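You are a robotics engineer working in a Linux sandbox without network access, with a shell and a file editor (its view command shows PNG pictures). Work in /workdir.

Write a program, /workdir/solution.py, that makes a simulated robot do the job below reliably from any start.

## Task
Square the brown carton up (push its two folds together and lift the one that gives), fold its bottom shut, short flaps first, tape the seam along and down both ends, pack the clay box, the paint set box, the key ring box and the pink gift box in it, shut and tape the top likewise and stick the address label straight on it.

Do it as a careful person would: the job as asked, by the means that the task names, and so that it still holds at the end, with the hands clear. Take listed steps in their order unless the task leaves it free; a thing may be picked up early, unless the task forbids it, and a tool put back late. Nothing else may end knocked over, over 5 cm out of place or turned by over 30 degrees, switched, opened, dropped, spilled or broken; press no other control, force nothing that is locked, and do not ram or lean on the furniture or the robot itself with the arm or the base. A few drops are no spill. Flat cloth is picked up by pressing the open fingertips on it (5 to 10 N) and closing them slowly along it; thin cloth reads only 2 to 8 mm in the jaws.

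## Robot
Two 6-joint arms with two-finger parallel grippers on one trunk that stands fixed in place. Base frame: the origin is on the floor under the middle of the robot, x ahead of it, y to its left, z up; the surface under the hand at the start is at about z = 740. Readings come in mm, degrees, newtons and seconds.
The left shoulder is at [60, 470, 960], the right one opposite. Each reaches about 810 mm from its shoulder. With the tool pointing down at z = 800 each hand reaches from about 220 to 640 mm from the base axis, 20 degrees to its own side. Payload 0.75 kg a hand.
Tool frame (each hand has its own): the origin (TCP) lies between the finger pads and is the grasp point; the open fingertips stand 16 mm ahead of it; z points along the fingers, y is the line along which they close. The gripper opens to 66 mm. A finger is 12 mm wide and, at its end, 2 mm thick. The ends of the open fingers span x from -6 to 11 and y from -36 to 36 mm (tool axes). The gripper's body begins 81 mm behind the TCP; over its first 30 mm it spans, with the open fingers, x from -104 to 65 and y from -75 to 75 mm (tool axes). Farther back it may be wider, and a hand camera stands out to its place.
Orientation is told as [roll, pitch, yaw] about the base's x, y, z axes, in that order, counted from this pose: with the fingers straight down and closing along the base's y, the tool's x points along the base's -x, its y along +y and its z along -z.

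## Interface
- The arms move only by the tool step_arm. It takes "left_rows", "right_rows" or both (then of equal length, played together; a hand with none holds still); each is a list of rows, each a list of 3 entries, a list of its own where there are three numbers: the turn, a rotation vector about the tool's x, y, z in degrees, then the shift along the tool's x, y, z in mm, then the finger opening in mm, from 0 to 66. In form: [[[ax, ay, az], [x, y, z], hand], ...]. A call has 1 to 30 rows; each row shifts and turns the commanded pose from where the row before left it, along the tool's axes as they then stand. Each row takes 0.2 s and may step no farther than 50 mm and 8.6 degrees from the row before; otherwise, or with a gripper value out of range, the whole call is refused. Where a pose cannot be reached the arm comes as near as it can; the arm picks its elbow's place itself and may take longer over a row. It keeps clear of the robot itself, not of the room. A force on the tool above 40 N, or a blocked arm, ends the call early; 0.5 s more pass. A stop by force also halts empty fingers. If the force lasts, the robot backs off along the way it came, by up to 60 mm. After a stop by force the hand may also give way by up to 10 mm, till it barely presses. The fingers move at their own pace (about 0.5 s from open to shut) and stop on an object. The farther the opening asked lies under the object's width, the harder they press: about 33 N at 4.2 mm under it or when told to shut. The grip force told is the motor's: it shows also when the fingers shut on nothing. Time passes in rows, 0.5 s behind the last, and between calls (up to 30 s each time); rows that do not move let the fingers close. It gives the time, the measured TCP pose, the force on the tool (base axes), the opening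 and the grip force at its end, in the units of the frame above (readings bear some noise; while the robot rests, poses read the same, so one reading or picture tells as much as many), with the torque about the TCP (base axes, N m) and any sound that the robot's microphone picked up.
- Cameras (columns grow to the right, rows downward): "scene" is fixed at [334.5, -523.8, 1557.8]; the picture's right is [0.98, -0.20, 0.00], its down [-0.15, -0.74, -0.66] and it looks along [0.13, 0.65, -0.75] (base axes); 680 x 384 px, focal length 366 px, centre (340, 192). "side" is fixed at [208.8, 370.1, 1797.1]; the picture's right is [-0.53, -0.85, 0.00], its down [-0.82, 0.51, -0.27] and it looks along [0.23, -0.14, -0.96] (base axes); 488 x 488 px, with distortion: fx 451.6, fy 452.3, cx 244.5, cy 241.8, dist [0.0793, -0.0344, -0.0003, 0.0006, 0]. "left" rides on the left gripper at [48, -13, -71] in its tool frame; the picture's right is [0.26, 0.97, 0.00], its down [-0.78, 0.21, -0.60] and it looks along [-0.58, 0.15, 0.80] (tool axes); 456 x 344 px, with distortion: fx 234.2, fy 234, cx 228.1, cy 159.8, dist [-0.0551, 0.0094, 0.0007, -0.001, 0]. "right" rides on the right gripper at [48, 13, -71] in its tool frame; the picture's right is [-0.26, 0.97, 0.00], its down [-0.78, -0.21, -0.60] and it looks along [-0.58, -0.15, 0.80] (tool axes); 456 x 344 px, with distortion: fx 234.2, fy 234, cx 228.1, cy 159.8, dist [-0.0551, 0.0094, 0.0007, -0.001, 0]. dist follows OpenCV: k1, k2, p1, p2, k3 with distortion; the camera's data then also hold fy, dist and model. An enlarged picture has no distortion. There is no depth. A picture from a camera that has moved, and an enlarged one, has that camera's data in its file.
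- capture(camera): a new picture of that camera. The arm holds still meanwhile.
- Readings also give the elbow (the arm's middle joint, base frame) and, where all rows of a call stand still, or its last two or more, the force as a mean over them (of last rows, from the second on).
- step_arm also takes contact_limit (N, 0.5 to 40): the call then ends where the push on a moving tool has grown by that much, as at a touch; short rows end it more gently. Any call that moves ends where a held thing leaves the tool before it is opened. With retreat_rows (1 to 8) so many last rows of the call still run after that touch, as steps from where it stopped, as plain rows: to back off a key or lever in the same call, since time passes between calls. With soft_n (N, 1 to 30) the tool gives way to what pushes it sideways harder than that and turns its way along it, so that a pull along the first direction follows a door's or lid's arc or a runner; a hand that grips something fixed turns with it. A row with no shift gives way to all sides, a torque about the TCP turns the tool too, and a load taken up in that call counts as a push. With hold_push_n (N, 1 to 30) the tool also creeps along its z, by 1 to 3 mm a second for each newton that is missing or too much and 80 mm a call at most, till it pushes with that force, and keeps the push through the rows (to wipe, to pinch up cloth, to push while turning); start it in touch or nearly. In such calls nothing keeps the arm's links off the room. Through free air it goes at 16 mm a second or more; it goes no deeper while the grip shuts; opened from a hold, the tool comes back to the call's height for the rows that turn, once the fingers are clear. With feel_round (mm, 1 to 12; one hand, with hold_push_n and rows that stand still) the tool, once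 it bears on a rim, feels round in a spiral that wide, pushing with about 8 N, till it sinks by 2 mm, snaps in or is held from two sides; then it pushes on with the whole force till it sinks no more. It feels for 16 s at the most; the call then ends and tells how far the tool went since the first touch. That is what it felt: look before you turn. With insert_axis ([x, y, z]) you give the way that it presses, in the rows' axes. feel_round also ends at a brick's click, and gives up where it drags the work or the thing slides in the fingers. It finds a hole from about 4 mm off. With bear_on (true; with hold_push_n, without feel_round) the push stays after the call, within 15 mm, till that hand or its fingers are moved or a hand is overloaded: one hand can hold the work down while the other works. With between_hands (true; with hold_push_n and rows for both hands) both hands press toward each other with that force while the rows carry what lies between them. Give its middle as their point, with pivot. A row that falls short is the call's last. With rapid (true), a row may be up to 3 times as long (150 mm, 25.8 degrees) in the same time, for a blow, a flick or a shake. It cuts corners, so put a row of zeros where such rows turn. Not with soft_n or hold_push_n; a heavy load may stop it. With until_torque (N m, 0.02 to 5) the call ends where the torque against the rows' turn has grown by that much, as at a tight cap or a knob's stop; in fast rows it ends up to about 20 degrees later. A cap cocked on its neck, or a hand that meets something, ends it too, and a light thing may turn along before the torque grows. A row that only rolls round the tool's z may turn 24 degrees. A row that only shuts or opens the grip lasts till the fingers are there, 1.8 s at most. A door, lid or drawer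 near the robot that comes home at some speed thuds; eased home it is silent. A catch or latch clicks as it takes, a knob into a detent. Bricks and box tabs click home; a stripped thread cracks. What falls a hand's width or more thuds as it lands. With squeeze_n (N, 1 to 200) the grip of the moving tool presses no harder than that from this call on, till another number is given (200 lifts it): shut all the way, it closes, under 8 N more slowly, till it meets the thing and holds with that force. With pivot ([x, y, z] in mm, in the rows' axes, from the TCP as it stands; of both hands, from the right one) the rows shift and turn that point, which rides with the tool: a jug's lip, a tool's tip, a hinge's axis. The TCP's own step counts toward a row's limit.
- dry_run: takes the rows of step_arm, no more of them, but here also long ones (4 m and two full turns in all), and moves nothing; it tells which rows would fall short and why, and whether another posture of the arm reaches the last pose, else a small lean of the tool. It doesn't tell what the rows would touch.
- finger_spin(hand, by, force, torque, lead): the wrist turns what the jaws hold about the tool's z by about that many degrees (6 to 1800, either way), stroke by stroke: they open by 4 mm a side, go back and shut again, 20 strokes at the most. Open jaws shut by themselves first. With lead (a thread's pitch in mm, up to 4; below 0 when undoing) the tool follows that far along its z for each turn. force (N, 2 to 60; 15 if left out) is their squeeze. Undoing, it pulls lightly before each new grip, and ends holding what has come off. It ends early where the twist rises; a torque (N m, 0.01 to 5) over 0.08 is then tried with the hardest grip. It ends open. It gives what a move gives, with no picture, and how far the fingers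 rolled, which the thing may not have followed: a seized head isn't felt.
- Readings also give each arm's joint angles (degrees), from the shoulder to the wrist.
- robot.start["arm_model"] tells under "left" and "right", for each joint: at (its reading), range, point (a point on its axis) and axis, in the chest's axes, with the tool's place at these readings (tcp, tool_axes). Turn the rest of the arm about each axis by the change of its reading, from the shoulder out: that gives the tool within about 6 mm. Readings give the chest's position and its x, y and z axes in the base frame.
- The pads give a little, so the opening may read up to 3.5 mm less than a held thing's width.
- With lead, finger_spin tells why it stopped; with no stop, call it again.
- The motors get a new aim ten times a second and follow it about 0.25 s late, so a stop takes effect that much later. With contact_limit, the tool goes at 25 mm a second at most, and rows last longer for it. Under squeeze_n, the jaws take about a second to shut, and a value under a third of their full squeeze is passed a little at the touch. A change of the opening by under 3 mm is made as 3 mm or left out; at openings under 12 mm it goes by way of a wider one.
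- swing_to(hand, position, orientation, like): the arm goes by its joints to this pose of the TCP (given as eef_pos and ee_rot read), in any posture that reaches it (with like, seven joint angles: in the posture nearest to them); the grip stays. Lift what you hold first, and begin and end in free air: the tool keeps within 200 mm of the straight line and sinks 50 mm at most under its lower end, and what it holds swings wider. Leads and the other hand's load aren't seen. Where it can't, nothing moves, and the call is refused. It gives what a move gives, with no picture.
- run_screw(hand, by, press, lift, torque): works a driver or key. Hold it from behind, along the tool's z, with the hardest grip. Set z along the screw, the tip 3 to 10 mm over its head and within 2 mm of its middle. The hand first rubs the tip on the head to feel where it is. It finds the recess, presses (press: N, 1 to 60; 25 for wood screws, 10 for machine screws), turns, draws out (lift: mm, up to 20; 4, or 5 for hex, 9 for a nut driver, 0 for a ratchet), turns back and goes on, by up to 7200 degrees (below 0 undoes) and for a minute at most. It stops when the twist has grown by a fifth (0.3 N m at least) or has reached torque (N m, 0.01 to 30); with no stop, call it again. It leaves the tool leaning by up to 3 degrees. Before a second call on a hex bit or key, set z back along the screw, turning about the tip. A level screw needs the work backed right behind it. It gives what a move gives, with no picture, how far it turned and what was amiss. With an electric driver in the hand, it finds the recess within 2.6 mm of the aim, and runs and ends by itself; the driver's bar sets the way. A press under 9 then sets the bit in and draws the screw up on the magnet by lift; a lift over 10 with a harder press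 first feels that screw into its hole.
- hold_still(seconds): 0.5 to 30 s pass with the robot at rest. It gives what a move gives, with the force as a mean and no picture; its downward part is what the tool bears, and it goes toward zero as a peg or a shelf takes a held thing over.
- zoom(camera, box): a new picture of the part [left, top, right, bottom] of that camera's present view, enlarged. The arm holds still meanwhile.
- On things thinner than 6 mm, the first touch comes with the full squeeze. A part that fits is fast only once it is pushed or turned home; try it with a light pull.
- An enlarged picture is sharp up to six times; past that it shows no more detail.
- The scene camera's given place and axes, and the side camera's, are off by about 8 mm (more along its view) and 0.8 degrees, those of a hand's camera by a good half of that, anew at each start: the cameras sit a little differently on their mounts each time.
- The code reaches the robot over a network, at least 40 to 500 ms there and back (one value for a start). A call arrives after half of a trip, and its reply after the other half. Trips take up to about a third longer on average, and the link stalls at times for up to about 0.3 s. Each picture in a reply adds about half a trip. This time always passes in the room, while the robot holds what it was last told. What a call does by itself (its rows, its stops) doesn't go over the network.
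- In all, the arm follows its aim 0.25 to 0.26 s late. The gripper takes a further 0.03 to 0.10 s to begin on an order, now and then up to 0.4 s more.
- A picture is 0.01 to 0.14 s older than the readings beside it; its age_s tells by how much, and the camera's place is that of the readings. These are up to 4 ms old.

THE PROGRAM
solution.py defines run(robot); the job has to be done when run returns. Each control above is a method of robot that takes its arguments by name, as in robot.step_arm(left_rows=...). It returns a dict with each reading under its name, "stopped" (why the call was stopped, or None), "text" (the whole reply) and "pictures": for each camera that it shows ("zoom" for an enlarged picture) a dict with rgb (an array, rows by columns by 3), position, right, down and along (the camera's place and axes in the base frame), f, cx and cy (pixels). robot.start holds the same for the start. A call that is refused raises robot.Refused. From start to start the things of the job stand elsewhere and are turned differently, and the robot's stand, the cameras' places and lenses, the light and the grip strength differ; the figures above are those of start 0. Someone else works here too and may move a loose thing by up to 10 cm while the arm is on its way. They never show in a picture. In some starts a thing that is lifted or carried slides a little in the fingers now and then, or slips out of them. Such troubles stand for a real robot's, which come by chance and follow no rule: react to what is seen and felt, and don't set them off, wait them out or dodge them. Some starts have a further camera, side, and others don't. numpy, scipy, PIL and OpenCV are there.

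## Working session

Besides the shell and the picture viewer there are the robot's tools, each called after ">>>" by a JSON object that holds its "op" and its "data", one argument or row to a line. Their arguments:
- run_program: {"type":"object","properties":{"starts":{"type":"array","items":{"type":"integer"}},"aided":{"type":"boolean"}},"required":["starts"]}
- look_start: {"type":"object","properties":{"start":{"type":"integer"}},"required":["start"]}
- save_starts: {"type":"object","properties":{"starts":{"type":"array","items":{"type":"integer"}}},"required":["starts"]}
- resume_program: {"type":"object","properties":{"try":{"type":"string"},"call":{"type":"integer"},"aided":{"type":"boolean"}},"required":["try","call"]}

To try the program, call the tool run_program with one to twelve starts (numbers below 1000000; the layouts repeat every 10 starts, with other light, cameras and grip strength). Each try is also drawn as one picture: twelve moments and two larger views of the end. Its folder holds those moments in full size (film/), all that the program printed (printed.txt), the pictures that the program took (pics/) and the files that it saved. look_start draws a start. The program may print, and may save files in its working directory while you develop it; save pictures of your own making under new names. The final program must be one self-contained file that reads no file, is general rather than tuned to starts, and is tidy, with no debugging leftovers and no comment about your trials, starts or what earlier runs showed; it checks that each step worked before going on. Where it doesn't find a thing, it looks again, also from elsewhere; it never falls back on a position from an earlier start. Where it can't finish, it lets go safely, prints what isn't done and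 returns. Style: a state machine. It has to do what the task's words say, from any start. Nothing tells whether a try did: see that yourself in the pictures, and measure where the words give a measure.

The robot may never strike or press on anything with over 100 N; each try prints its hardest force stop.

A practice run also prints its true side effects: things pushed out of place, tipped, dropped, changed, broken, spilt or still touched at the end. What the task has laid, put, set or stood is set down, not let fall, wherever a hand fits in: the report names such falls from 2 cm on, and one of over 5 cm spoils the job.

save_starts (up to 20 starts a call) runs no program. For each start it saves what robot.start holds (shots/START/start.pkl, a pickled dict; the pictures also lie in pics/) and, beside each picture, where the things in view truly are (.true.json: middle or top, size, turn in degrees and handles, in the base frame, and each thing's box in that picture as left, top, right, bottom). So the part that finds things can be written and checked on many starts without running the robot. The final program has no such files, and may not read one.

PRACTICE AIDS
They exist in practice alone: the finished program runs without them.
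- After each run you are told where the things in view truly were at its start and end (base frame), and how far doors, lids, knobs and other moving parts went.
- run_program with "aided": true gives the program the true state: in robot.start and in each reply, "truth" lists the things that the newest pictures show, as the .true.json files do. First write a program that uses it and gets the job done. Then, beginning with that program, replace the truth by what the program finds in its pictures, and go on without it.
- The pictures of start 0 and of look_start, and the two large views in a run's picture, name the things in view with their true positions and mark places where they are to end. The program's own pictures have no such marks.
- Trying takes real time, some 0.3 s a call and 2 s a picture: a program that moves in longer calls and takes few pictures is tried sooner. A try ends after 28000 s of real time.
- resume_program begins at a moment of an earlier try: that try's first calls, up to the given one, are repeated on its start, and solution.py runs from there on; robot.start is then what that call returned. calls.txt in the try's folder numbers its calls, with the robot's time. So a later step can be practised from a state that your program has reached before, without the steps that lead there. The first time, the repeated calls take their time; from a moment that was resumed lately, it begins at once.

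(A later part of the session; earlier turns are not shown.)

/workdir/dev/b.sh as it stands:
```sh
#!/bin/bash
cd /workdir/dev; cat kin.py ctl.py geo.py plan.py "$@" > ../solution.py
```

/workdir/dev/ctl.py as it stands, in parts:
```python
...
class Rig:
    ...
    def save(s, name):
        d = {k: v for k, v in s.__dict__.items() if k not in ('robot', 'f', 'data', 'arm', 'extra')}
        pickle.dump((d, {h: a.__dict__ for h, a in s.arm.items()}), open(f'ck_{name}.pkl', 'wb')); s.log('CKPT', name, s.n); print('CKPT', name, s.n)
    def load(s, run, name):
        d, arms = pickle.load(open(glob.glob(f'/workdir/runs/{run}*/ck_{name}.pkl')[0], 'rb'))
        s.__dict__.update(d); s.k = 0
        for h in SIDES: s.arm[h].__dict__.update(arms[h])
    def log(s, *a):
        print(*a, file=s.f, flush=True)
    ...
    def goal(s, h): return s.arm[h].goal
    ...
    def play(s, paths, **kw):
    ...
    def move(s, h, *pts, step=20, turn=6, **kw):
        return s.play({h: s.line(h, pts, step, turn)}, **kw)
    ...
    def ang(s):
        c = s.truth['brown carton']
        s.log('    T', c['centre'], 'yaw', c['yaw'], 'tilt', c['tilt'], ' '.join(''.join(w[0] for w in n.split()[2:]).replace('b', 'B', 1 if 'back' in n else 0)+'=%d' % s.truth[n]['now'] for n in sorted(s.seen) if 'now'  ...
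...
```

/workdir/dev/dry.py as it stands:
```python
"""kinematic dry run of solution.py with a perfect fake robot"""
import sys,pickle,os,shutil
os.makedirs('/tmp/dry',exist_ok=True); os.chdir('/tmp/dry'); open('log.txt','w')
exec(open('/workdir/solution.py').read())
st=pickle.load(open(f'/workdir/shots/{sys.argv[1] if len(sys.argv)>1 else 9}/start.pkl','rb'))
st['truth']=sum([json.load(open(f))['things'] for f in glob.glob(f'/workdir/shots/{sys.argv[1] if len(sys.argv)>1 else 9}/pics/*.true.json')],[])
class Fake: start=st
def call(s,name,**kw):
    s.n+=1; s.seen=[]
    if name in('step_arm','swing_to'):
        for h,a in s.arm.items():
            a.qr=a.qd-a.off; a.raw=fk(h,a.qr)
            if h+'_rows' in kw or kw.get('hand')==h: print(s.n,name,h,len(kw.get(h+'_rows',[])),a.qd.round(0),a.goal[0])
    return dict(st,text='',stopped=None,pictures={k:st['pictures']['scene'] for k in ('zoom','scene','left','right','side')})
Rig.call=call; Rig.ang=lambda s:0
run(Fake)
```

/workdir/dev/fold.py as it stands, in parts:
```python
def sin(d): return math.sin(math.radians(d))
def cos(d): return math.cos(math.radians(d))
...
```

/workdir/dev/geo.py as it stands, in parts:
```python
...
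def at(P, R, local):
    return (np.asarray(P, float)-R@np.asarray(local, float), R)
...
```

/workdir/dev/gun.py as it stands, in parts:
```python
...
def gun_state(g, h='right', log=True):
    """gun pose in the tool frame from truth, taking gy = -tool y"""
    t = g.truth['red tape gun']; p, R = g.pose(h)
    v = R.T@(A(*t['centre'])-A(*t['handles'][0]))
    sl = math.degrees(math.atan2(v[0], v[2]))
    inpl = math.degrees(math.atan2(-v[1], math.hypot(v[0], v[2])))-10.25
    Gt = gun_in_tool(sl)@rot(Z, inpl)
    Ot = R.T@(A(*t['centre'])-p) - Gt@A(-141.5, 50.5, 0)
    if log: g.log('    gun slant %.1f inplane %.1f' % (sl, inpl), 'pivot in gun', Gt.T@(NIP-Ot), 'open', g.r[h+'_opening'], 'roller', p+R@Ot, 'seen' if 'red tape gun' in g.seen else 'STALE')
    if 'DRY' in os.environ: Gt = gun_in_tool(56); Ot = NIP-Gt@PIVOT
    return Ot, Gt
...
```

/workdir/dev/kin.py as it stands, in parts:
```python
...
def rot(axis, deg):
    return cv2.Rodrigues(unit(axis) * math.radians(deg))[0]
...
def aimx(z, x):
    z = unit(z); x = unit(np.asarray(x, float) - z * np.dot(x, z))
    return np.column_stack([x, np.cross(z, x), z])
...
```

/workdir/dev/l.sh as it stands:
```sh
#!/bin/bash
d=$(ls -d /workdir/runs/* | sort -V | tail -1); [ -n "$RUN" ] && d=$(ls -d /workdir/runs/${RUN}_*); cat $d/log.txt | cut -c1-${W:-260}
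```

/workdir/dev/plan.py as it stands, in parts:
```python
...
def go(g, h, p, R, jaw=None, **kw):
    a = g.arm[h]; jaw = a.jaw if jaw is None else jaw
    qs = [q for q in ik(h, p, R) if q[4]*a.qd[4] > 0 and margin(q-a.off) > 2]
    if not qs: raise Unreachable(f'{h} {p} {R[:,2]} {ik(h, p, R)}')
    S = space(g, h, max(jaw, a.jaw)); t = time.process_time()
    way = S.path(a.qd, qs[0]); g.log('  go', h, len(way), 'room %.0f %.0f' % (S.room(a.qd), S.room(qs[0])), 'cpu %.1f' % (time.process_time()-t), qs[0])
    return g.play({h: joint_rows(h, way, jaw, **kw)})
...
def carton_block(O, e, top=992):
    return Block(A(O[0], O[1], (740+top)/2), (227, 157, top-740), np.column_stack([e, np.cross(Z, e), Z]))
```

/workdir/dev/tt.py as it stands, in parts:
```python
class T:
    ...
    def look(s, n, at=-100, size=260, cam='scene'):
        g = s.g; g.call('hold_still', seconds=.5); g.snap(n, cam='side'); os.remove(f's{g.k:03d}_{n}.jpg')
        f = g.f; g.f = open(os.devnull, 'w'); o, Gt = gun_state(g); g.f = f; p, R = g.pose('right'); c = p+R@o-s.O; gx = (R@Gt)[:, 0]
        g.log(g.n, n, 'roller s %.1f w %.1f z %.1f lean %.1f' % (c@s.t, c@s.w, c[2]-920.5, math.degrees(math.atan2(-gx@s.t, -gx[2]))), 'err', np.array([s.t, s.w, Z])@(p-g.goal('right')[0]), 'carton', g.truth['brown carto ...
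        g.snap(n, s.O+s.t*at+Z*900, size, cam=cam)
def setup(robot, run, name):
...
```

>>> {"op": "resume_program", "data": {
  "try": "runs/069_start9",
  "call": 239,
  "aided": true
}}

```text
start 9: the program ran to its end; ended at 414 s after 40 calls; force stops 0; side effects: carton back bottom is still touched; ca gun is still touched; picture: runs/072_start9/film.png
truly, at the start (base frame, mm): brown carton middle [430.0, 100.0, 742.0], turned -90.0 degrees; clay box middle [344.0, 476.0, 765.0], turned 67.0 degrees; brown carton inside top [385.0, 100.0, 818.0], turned -90.0 degrees; paint set box middle [415.0, 441.0, 763.0], turned 60.0 degrees; key ring box middle [487.0, 406.0, 761.0], turned 70.0 degrees; pink gift box middle [559.0, 371.0, 767.0], turned 57.0 degrees; address label middle [469.0, -250.0, 815.0], turned -90.0 degrees; brown carton back bottom flap middle [341.0, -50.0, 751.0], turned to 0.0 degrees (shut 90.0, open 0.0); brown carton back wall middle [430.0, -50.0, 751.0], turned to 178.0 degrees (shut 90.0, open 0.0); brown carton front bottom flap middle [341.0, 100.0, 742.0], turned to 0.0 degrees (shut 90.0, open 0.0); brown carton left bottom flap middle [345.0, 135.0, 748.0], turned to 0.0 degrees (shut 90.0, open 0.0); order ware board middle [449.0, 419.0, 744.0], turned 64.0 degrees; brown carton left wall middle [430.0, 135.0, 748.0], turned to 2.0 degrees (shut 90.0, open 0.0); door lever middle [89.0, 671.0, 1021.0], turned to -0.0 degrees (shut 0.0, open 40.0); brown carton back top flap middle [519.0, -50.0, 751.0], turned to 0.0 degrees (shut 90.0, open 0.0); brown carton front top flap middle [519.0, 100.0, 742.0], turned to 0.0 degrees (shut 90.0, open 0.0)
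truly, at the end (base frame, mm): brown carton middle [372.0, -101.0, 866.0], turned -39.0 degrees; clay box middle [344.0, 476.0, 765.0], turned 67.0 degrees; brown carton inside top [421.0, -42.0, 911.0], turned -39.0 degrees; paint set box middle [415.0, 441.0, 763.0], turned 60.0 degrees; key ring box middle [487.0, 406.0, 761.0], turned 70.0 degrees; pink gift box middle [559.0, 371.0, 767.0], turned 57.0 degrees; address label middle [469.0, -250.0, 815.0], turned -90.0 degrees; brown carton back bottom flap middle [450.0, -16.0, 917.0], turned to 90.6 degrees (shut 90.0, open 0.0); brown carton front bottom flap middle [396.0, -72.0, 917.0], turned to 90.4 degrees (shut 90.0, open 0.0); brown carton left bottom flap middle [365.0, 2.0, 908.0], turned to 97.3 degrees (shut 90.0, open 0.0); red tape gun middle [208.0, 126.0, 1069.0], turned -41.0 degrees; brown carton back wall middle [474.0, 13.0, 866.0], turned to 92.6 degrees (shut 90.0, open 0.0); brown carton right bottom flap middle [481.0, -90.0, 907.0], turned to 98.6 degrees (shut 90.0, open 0.0); brown carton left wall middle [337.0, 27.0, 866.0], turned to 87.4 degrees (shut 90.0, open 0.0); brown carton right wall middle [510.0, -115.0, 866.0], turned to 87.4 degrees (shut 90.0, open 0.0); brown carton back top flap middle [475.0, 14.0, 778.0], turned to -0.8 degrees (shut 90.0, open 0.0)
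truly, parts that move: brown carton back bottom flap turns from 90 (shut) to 0 (open) degrees: 0 at the start, 0 to 90.6 on the way, 90.6 at the end; brown carton back wall turns from 90 (shut) to 0 (open) degrees: 178 at the start, 92.6 to 178 on the way, 92.6 at the end; brown carton front bottom flap turns from 90 (shut) to 0 (open) degrees: 0 at the start, 0 to 90.5 on the way, 90.4 at the end; brown carton left bottom flap turns from 90 (shut) to 0 (open) degrees: 0 at the start, 0 to 97.4 on the way, 97.3 at the end; brown carton left wall turns from 90 (shut) to 0 (open) degrees: 2 at the start, 2 to 87.4 on the way, 87.4 at the end; door lever turns from 0 (shut) to 40 (open) degrees: -0 at the start, -0 to -0 on the way, -0 at the end; brown carton back top flap turns from 90 (shut) to 0 (open) degrees: 0 at the start, -0.8 to 0 on the way, -0.8 at the end; brown carton front top flap turns from 90 (shut) to 0 (open) degrees: 0 at the start, 0 to 0 on the way, 0 at the end
CKPT done 279
```

```bash
cd /workdir/dev; ./l.sh | sed 's/\[.*//' | cut -c1-70 | tr '\n' '|'; python3 mos.py 4 380 's0*.jpg'
```

```text
    gun slant 67.1 inplane 1.2 pivot in gun |242 s 143.1 w -1.7 z 15.6 |245 s 123.0 w 1.7 z -10.9 |Z 4|246 s 122.8 w 1.4 z -11.3 |f 5|247 s 122.1 w 2.0 z -10.6 |f 6|248 s 122.3 w 1.8 z -11.9 |f 7|249 s 121.7 w 1.1 z -12.1 |f 8|250 s 121.1 w 1.7 z -12.5 |f 9|251 s 121.2 w 1.7 z -11.6 |f 10|  NOTE 252 heard: rip|252 s 121.2 w 1.7 z -11.6 |f 11|254 w roller s 124.7 w -0.3 z -16.0 lean 73.1 err |256 s 121.5 w 0.7 z -22.9 |Z -14|257 s 121.5 w 0.7 z -24.6 |f 5|258 s 121.4 w 0.7 z -24.8 |f 6|259 s 121.4 w 0.7 z -24.8 |f 7|260 s 121.5 w 0.7 z -25.1 |f 8|261 s 121.4 w 0.8 z -25.3 |f 9|  NOTE 262 heard: rip|262 s 121.4 w 0.8 z -25.2 |f 10|264 w roller s 124.1 w -0.6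 z -30.0 lean 73.1 err |266 s 121.0 w 0.6 z -42.2 |Z -32|267 s 120.9 w 1.0 z -43.5 |f 5|268 s 121.1 w 1.0 z -45.0 |f 6|269 s 120.8 w 0.7 z -44.7 |f 7|270 s 120.8 w 0.7 z -44.7 |f 8|271 s 120.8 w 0.7 z -44.7 |f 9|272 s 120.8 w 0.5 z -45.1 |f 10|  NOTE 273 heard: rip|273 s 120.0 w 0.7 z -45.9 |f 11|275 w roller s 124.3 w -2.4 z -53.2 lean 72.5 err |277 s 139.9 w 0.2 z -17.9 |  NOTE 278 heard: snap|278 s 195.6 w -1.9 z 19.4 |CKPT done 279|/workdir/runs/072_start9 4 (380, 1520, 3)
```

View /workdir/pics/m.png

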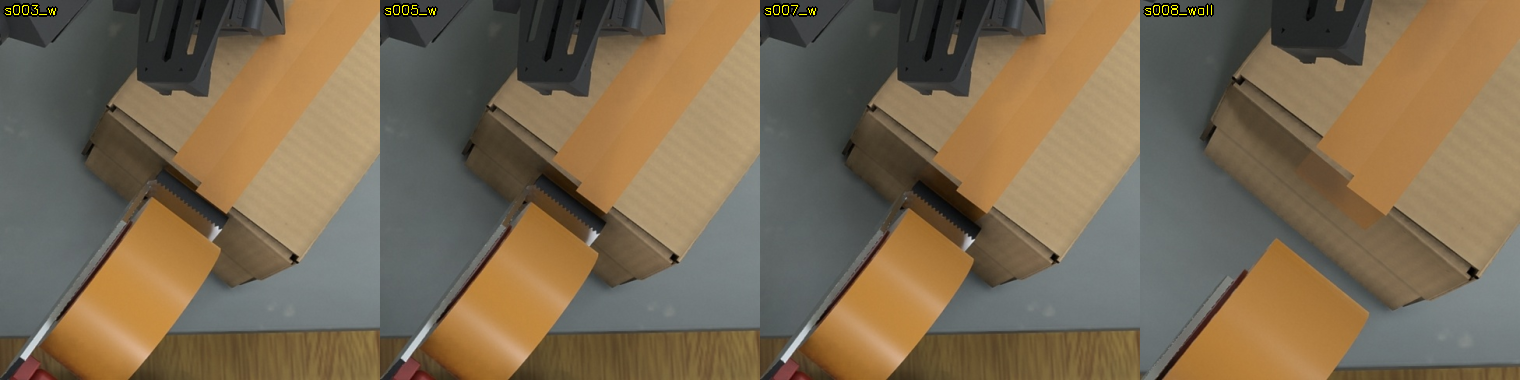

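```bash
cd /workdir/dev
cat > t55.py <<'E'
def run(robot):
    g, k, t, w, P, mv, st = setup(robot, '062', 'near')
    g.arm['right'].load = (.66, g.arm['right'].load[1])
    def Q(s, z, lean, w, yaw, roll=0):
        p, R = P(s, z, lean, w); return at(p+R@k.Ot, rot(t, roll)@rot(Z, yaw)@R, k.Ot)
    heard = lambda: 'heard' in g.r['text'] and 'rip' in g.r['text'].split('heard')[-1]
    def wall(sg, L, y, roll):
        zs = (-10, -28, -46)[::sg]
        mv(Q(sg*136, zs[0], L, 0, y, roll), step=8); mv(Q(sg*127, zs[0], L, 0, y, roll), step=2)
        for z in zs:
            st(Q(sg*125, z, L, 0, y, roll)+(0, -sg*t*4))
            for f in range(6, 21, 1):
                mv(Q(sg*125, z, L, 0, y, roll)+(0, -sg*t*f))
                if heard(): break
            g.log('Z', z, 'f', f, g.r['right_opening']); k.look('w', sg*110, 250, 'side' if sg > 0 else 'scene')
    pL, RL = g.goal('left'); g.move('left', (pL, RL, 66, -Z*24))
    g.play({'right': [g.goal('right')+(0,)]*3}, squeeze_n=20); g.log(g.r['right_grip_force'])
    wall(-1, -60, -2, 0)
    st(P(-135, 0, -55, 0)+(0, t*0), P(-135, 24, -25, 0), P(-112, 26, -5, 0), turn=3, step=6)
    k.look('over'); k.Ot, k.Gt = gun_state(g)
    st(P(-108, 12, 0, 0)+(0, -Z*10))
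    for s in range(-92, -19, 18): st(P(s, 12, 0, 0))
    pL, RL = g.goal('left'); g.move('left', (pL, RL, 66, Z*0), (pL+Z*40,), (pL+Z*60+w*170,))
    for s in range(-2, 110, 18): st(P(s, 12, s*.3, 0))
    st(P(106, 12, 50, 0))
    u = rot(Z, 74)@X; R2 = aimx(-Z*cos(42)-u*sin(42), u); p2 = at(k.O+Z*920.5-t*5+w*15, R2, (0, 0, 16))[0]
    g.extra = [carton_block(k.O, t, 922)]; g.go('left', p2+Z*35+w*40, R2, 0); g.move('left', (p2+Z*8,)); g.move('left', (p2, R2, 0, -Z*24), step=5); k.look('hold', 0, 400); g.ang()
    g.save('hold')
    st(P(104, 26, 52, 0)+(0, t*0), P(132, 26, 58, 0))
    wall(1, 76, -2, 12*np.sign((rot(t, 12)@-w)[2]))
    st(P(138, -4, 62, 0)+(0, t*0)); st(P(190, 30, 52, 0), step=8)
    k.look('down', 0, 400, 'side'); k.look('down', 0, 400); g.save('done')
E
./b.sh fold.py gun.py tt.py t55.py; sed -i "s/if 'DRY' in os.environ: Gt = gun_in_tool(56)/if 'DRY' in os.environ: Gt = gun_in_tool(70)/" gun.py; ./b.sh fold.py gun.py tt.py t55.py; DRY=1 python3 dry.py 9 | tail -1
```

```text
CKPT done 344
```

```bash
cd /workdir; ls; ls dev; wc -l dev/*.py
```

```text
dev
pics
runs
shots
solution.py
start0
b.sh
base.py
cal.py
ctl.py
dry.py
fitarm.py
fitsag.py
fitsag2.py
fitsag3.py
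fold.py
geo.py
gun.py
kin.py
l.sh
mos.py
plan.py
s1.py
s2.py
s3.py
s4.py
t1.py
t10.py
t11.py
t12.py
t13.py
t14.py
t15.py
t16.py
t17.py
t18.py
t19.py
t2.py
t20.py
t21.py
t22.py
t23.py
t24.py
t25.py
t26.py
t27.py
t28.py
t29.py
t3.py
t30.py
t31.py
t32.py
t33.py
t34.py
t35.py
t36.py
t37.py
t38.py
t39.py
t4.py
t40.py
t41.py
t42.py
t43.py
t44.py
t45.py
t46.py
t47.py
t48.py
t49.py
t5.py
t50.py
t51.py
t52.py
t53.py
t54.py
t55.py
t6.py
t7.py
t8.py
t9.py
tt.py
vis.py
   112 dev/base.py
    77 dev/cal.py
   159 dev/ctl.py
    16 dev/dry.py
    42 dev/fitarm.py
    13 dev/fitsag.py
    19 dev/fitsag2.py
    20 dev/fitsag3.py
    24 dev/fold.py
    45 dev/geo.py
    29 dev/gun.py
    63 dev/kin.py
    24 dev/mos.py
    72 dev/plan.py
    14 dev/s1.py
     3 dev/s2.py
    23 dev/s3.py
    10 dev/s4.py
    28 dev/t1.py
    22 dev/t10.py
    11 dev/t11.py
    24 dev/t12.py
    24 dev/t13.py
    13 dev/t14.py
    24 dev/t15.py
    16 dev/t16.py
    18 dev/t17.py
    25 dev/t18.py
    27 dev/t19.py
    28 dev/t2.py
    23 dev/t20.py
    18 dev/t21.py
    26 dev/t22.py
    32 dev/t23.py
    11 dev/t24.py
    15 dev/t25.py
    12 dev/t26.py
    13 dev/t27.py
    27 dev/t28.py
    27 dev/t29.py
     9 dev/t3.py
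    23 dev/t30.py
    25 dev/t31.py
    23 dev/t32.py
    25 dev/t33.py
     7 dev/t34.py
    10 dev/t35.py
    16 dev/t36.py
    11 dev/t37.py
    18 dev/t38.py
    16 dev/t39.py
    24 dev/t4.py
    28 dev/t40.py
    13 dev/t41.py
    16 dev/t42.py
    48 dev/t43.py
    17 dev/t44.py
     6 dev/t45.py
    26 dev/t46.py
    11 dev/t47.py
    13 dev/t48.py
    11 dev/t49.py
    32 dev/t5.py
    26 dev/t50.py
    26 dev/t51.py
    18 dev/t52.py
    15 dev/t53.py
    16 dev/t54.py
    32 dev/t55.py
    25 dev/t6.py
    30 dev/t7.py
    29 dev/t8.py
    15 dev/t9.py
    22 dev/tt.py
    22 dev/vis.py
  1933 total
```

```bash
cd /workdir/dev; cat kin.py ctl.py
```

```text
import numpy as np, cv2, math, time
from scipy.spatial.transform import Rotation as Rot
A = lambda *v: np.array(v, float)
DOWN = np.diag([-1., 1., -1.])
def unit(v):
    v = np.asarray(v, float); return v / np.linalg.norm(v)
def rot(axis, deg):
    return cv2.Rodrigues(unit(axis) * math.radians(deg))[0]
def rotvec(R):
    return np.degrees(Rot.from_matrix(R).as_rotvec())
def from_rotvec(v):
    return cv2.Rodrigues(np.radians(np.asarray(v, float)))[0]
def from_rpy(rpy):
    return Rot.from_euler('xyz', rpy, degrees=True).as_matrix() @ DOWN
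def to_rpy(R):
    return Rot.from_matrix(R @ DOWN).as_euler('xyz', degrees=True)
X, Y, Z = np.eye(3)
def aim(z, y):
    z = unit(z); y = unit(np.asarray(y, float) - z * np.dot(y, z))
    return np.column_stack([np.cross(y, z), y, z])
def aimx(z, x):
    z = unit(z); x = unit(np.asarray(x, float) - z * np.dot(x, z))
    return np.column_stack([x, np.cross(z, x), z])
SH = {'left': A(60, 470, 960), 'right': A(60, -470, 960)}
SG = {'left': -1., 'right': 1.}
L1, L2, L3, BEND = 305.9, 300., 199.8, 11.31
LIM = np.array([[-175, 175], [-104, 70], [2, 178], [-175, 175], [-105, 126], [-175, 175]], float)
BASE = np.array([[0, 0, 1], [0, 1, 0], [-1, 0, 0]], float)
def turn(k, deg):
    c, s = math.cos(math.radians(deg)), math.sin(math.radians(deg))
    return np.array((((1, 0, 0), (0, c, -s), (0, s, c)), ((c, 0, s), (0, 1, 0), (-s, 0, c)), ((c, -s, 0), (s, c, 0), (0, 0, 1)))[k])
def fk(side, q, links=False):
    s = SG[side]
    R1 = turn(2, s * q[0])
    elbow = SH[side] + R1 @ turn(1, q[1] + BEND)[:, 2] * L1
    R3 = R1 @ turn(1, q[1] + q[2] - 90)
    wrist = elbow + R3[:, 0] * L2
    R = R3 @ turn(0, s * q[3]) @ turn(1, q[4]) @ turn(0, s * q[5]) @ BASE
    p = wrist + R[:, 2] * L3
    return (p, R, elbow, wrist) if links else (p, R)
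def ik(side, p, R):
    """all elbow-up solutions (two wrist branches); none when out of reach"""
    s = SG[side]
    w = p - R[:, 2] * L3 - SH[side]
    r, d = math.hypot(w[0], w[1]), np.linalg.norm(w)
    if d > L1 + L2 - 0.5 or d < 60: return []
    az = math.degrees(math.atan2(w[1], w[0]))
    a = math.degrees(math.acos((L1 * L1 + d * d - L2 * L2) / (2 * L1 * d)))
    b = math.degrees(math.acos((L1 * L1 + L2 * L2 - d * d) / (2 * L1 * L2)))
    q2 = math.degrees(math.atan2(r, w[2])) - a - BEND
    q3 = 180 - b + BEND
    M = (rot(Z, az) @ rot(Y, q2 + q3 - 90)).T @ R @ BASE.T
    out = []
    for g in (1, -1):
        q5 = g * math.degrees(math.acos(np.clip(M[0, 0], -1, 1)))
        q4 = math.degrees(math.atan2(g * M[1, 0], -g * M[2, 0]))
        q6 = math.degrees(math.atan2(g * M[0, 1], g * M[0, 2]))
        out.append(A(s * az, q2, q3, s * q4, q5, s * q6))
    return out
def margin(q):
    return float(np.min(np.minimum(q - LIM[:, 0], LIM[:, 1] - q)))
def q6(q7):
    return np.delete(np.asarray(q7, float), 2)
import pickle, os, json, sys, glob
SIDES = ('left', 'right')
np.set_printoptions(precision=1, suppress=True, linewidth=200)
SAG = A(.42, .17, .11, .5, .4, .5)
FRICTION = A(.08, .72, .28, .08, .14, .12)
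def joint_axes(side, q):
    s = SG[side]; p, R, el, wr = fk(side, q, True)
    R1 = rot(Z, s*q[0]); R3 = R1@rot(Y, q[1]+q[2]-90); R4 = R3@rot(X, s*q[3])
    return np.array([s*Z, R1@Y, R1@Y, s*R3@X, R4@Y, s*R[:, 2]]), np.array([SH[side], SH[side], el, wr, wr, wr]), p, R
def gravity(side, q, load, push=None):
    ax, pt, p, R = joint_axes(side, q); sh, el, wr = pt[1:4]
    t = np.zeros(6)
    for m, c, k in ((.79, sh+(el-sh)*.67, 2), (.32, el+(wr-el)*.35, 3), (.41, el+(wr-el)*.85, 4), (.115, wr+R[:, 2]*45, 5), (.55, wr+R[:, 2]*100, 6), (load[0], p+R@load[1], 6)):
        t[:k] += (ax[:k]*np.cross((c-pt[:k])/1000, -Z*9.81*m)).sum(1)
    if push is not None: t -= (ax*np.cross((p+R@push[1]-pt)/1000, push[0])).sum(1)
    return t
class Unreachable(Exception): pass
class Arm:
    push = np.zeros(3); point = A(0, 0, 16)
    def __init__(s, side, r):
        s.side = side; s.off = np.zeros(6); s.mount = np.zeros(6); s.load = (0., np.zeros(3)); s.jaw = 66.
        s.read(r); s.adopt(); s.cmd = s.raw
    def read(s, r):
        h = s.side
        s.qr = q6(r[h+'_joint angles']); s.raw = (A(*r[h+'_eef_pos']), from_rpy(r[h+'_ee_rot']))
        s.force = A(*r.get(h+'_mean force', r[h+'_force'])); s.torque = A(*r[h+'_wrist_torque']); s.opening = r[h+'_opening']
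    @property
    def q(s): return s.qr+s.off
    @property
    def pose(s): return fk(s.side, s.q)
    def adopt(s):
        s.qd = s.q; s.push = np.zeros(3); s.goal = s.pose; s.way = np.zeros(6); s.bias = np.zeros(6); s.cmd = s.command()
    def solve(s, p, R, near=None):
        near = s.qd if near is None else near
        qs = [q for q in ik(s.side, p, R) if margin(q-s.off) > 0]
        if not qs: raise Unreachable(f'{s.side} {p} {R[:,2]}')
        return min(qs, key=lambda q: np.abs(q-near).sum())
    def command(s):
        return fk(s.side, s.qd-s.off-SAG*gravity(s.side, s.qd, s.load, (s.push, s.point))+FRICTION*s.way+s.bias)
    def row(s, p, R, jaw, push=None):
        if push is not None: s.push = push
        q = s.solve(p, R)
        if np.abs(q-s.qd).max() > 40: raise Unreachable(f'{s.side} jump {s.qd} {q}')
        s.way = np.clip(s.way+(q-s.qd)/.12, -1, 1); s.qd = q; s.goal = (p, R); s.jaw = jaw
        p0, R0 = s.cmd; p1, R1 = s.command()
        v, d = rotvec(R0.T@R1), R0.T@(p1-p0)
        v *= min(1, 8.5/(np.linalg.norm(v)+1e-9)); d *= min(1, 49.5/(np.linalg.norm(d)+1e-9))
        s.cmd = (p0+R0@d, R0@from_rotvec(v))
        return [v.round(4).tolist(), d.round(3).tolist(), float(jaw)]
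class Rig:
    def __init__(s, robot):
        s.robot = robot; s.r = robot.start; s.n = 0
        s.arm = {h: Arm(h, s.r) for h in SIDES}
        s.truth = {t['name']: t for t in s.r.get('truth', [])}
        s.f = open('log.txt', 'a'); s.k = 0; s.data = []
    def save(s, name):
        d = {k: v for k, v in s.__dict__.items() if k not in ('robot', 'f', 'data', 'arm', 'extra')}
        pickle.dump((d, {h: a.__dict__ for h, a in s.arm.items()}), open(f'ck_{name}.pkl', 'wb')); s.log('CKPT', name, s.n); print('CKPT', name, s.n)
    def load(s, run, name):
        d, arms = pickle.load(open(glob.glob(f'/workdir/runs/{run}*/ck_{name}.pkl')[0], 'rb'))
        s.__dict__.update(d); s.k = 0
        for h in SIDES: s.arm[h].__dict__.update(arms[h])
    def log(s, *a):
        print(*a, file=s.f, flush=True)
    def call(s, name, **kw):
        s.n += 1
        r = getattr(s.robot, name)(**kw)
        if 'time_s' in r:
            s.r = r
            for a in s.arm.values(): a.read(r)
            if r['stopped']: s.log('  STOPPED', s.n, r['stopped'])
            for ln in r['text'].split('\n'):
                if not ln.startswith(('left_', 'right_', 'time_s', 'chest', 'right joints', 'left joints')) and ln != r['stopped']: s.log('  NOTE', s.n, ln)
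        if r.get('pictures'):
            for t in r.get('truth', []): s.truth[t['name']] = t
            s.seen = [t['name'] for t in r.get('truth', [])]
        return r
    def pose(s, h): return s.arm[h].pose
    def goal(s, h): return s.arm[h].goal
    def rep(s, tag, *hs):
        for h in hs or SIDES:
            a = s.arm[h]; p, R = a.pose
            s.log(f'{s.n} {tag} {h[0]} p', p, 'err', p-a.goal[0], rotvec(R@a.goal[1].T), 'F', a.force, 'o', a.opening)
    def play(s, paths, **kw):
        n = max(len(v) for v in paths.values())
        for i in range(0, n, 30):
            rows = {h+'_rows': [s.arm[h].row(*path[min(j, len(path)-1)]) for j in range(i, min(n, i+30))] for h, path in paths.items()}
            r = s.call('step_arm', **rows, **kw)
            if r['stopped'] or 'out of reach' in r['text']:
                for h in paths: s.arm[h].adopt()
                return False
        return True
    def line(s, h, pts, step=20, turn=6, n=None):
        out = []; p0, R0 = s.goal(h); o = s.arm[h].jaw; f0 = s.arm[h].push
        for w in pts:
            p = p0 if w[0] is None else np.asarray(w[0], float)
            R = R0 if len(w) < 2 or w[1] is None else w[1]
            o = o if len(w) < 3 or w[2] is None else w[2]; f = f0 if len(w) < 4 else np.asarray(w[3], float)
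            v = rotvec(R@R0.T)
            m = n or max(1, math.ceil(max(np.linalg.norm(p-p0)/step, np.linalg.norm(v)/turn, np.linalg.norm(f-f0)/5)))
            out += [(p0+(p-p0)*k/m, from_rotvec(v*k/m)@R0, o, f0+(f-f0)*k/m) for k in range(1, m+1)]
            p0, R0, f0 = p, R, f
        return out
    def move(s, h, *pts, step=20, turn=6, **kw):
        return s.play({h: s.line(h, pts, step, turn)}, **kw)
    def move2(s, l, r, step=20, turn=6, n=None, **kw):
        return s.play({'left': s.line('left', l, step, turn, n), 'right': s.line('right', r, step, turn, n)}, **kw)
    def grip(s, h, o, **kw):
        return s.play({h: [s.goal(h)+(o,)]*2}, **kw)
    def swing(s, h, p, R, like=None):
        a = s.arm[h]; a.qd = a.solve(p, R, A(0, 0, 90, 0, 70, 0) if like is None else like); a.goal = (np.asarray(p, float), R)
        a.way = np.sign(a.qd-a.q); a.bias = np.zeros(6); a.cmd = a.command()
        s.call('swing_to', hand=h, position=a.cmd[0].round(2).tolist(), orientation=to_rpy(a.cmd[1]).round(3).tolist(), like=np.insert(a.qd-a.off, 2, 0).round(1).tolist())
    def settle(s, *hs, tol=1.2, n=3):
        for _ in range(n):
            paths = {}
            for h in hs:
                a = s.arm[h]
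                if np.linalg.norm(a.pose[0]-a.goal[0]) > tol:
                    e = a.qd-a.q; k = np.abs(e) > A(.08, .1, .1, .25, .25, .5)
                    a.bias[k] += .8*e[k]; a.way[k] = np.sign(e[k]); paths[h] = [a.goal+(a.jaw,)]
            if not paths: return
            s.play(paths)
    def snap(s, name, at=None, size=400, cam='scene'):
        if at is None:
            r = s.call('capture', camera=cam); im = r['pictures'][cam]['rgb']
        else:
            c = s.cams[cam]; v = np.array([c['right'], c['down'], c['along']]) @ (np.asarray(at)-c['position'])
            u = A(c['cx'], c['cy'])+c['f']*v[:2]/v[2]; d = c['f']*size/2/v[2]
            H, W = c['rgb'].shape[:2]
            r = s.call('zoom', camera=cam, box=[int(max(0, u[0]-d)), int(max(0, u[1]-d)), int(min(W, u[0]+d)), int(min(H, u[1]+d))])
            im = r['pictures']['zoom']['rgb']
            if cam == 'scene': im = im[:, (im.shape[1]-512)//2:(im.shape[1]+512)//2] if im.shape[1] > 512 else im
        s.k += 1
        cv2.imwrite(f's{s.k:03d}_{name}.jpg', im[:, :, ::-1])
        return r
    def tr(s, *keys):
        for nm in s.seen:
            if any(k in nm for k in keys):
                t = s.truth[nm]
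                s.log('    T', nm.replace('brown ', ''), {k: v for k, v in t.items() if k not in ('name', 'box', 'moves', 'shut_open', 'size')})
    def ang(s):
        c = s.truth['brown carton']
        s.log('    T', c['centre'], 'yaw', c['yaw'], 'tilt', c['tilt'], ' '.join(''.join(w[0] for w in n.split()[2:]).replace('b', 'B', 1 if 'back' in n else 0)+'=%d' % s.truth[n]['now'] for n in sorted(s.seen) if 'now' in s.truth[n] and 'carton' in n))
CAL = {1: {'left': [0.63, 0.36, -0.4, -1.19, -0.27, -2.04, 0.06, 0.27, 0.02, 0.42, 0.11, 4.02], 'right': [-0.62, -0.68, 1.21, 1.59, -1.2, -3.11, 1., 0.32, -0.03, 4.25, -0.6, 1.68]},
       9: {'left': [-0.3, 0.38, -0.37, 1.99, -0.94, 0.42, -0.04, 0.01, 0., 3.4, -3.83, -1.64], 'right': [-1.63, -0.1, -0.05, 3.24, 1.28, 4.37, 0.4, 0.23, 0.08, -5.45, -1.97, 7.67]}}
def begin(robot, run=None, name=None, start=9):
    g = Rig(robot)
    if run: g.load(run, name)
    else:
        g.cams = {k: v for k, v in robot.start['pictures'].items()}
        for h, a in g.arm.items():
            a.off = A(*CAL[start][h][:6]); a.mount = A(*CAL[start][h][6:]); a.adopt(); a.cmd = a.raw
    return g
def tip(p, R, d=16): return (np.asarray(p, float)-R[:, 2]*d, R)
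def fresh(robot, run, name):
    g = begin(robot, run, name); g.r = robot.start
    for h, a in g.arm.items(): a.read(robot.start); a.adopt(); a.jaw = min(66, max(0, round(a.opening)))
    return g
```

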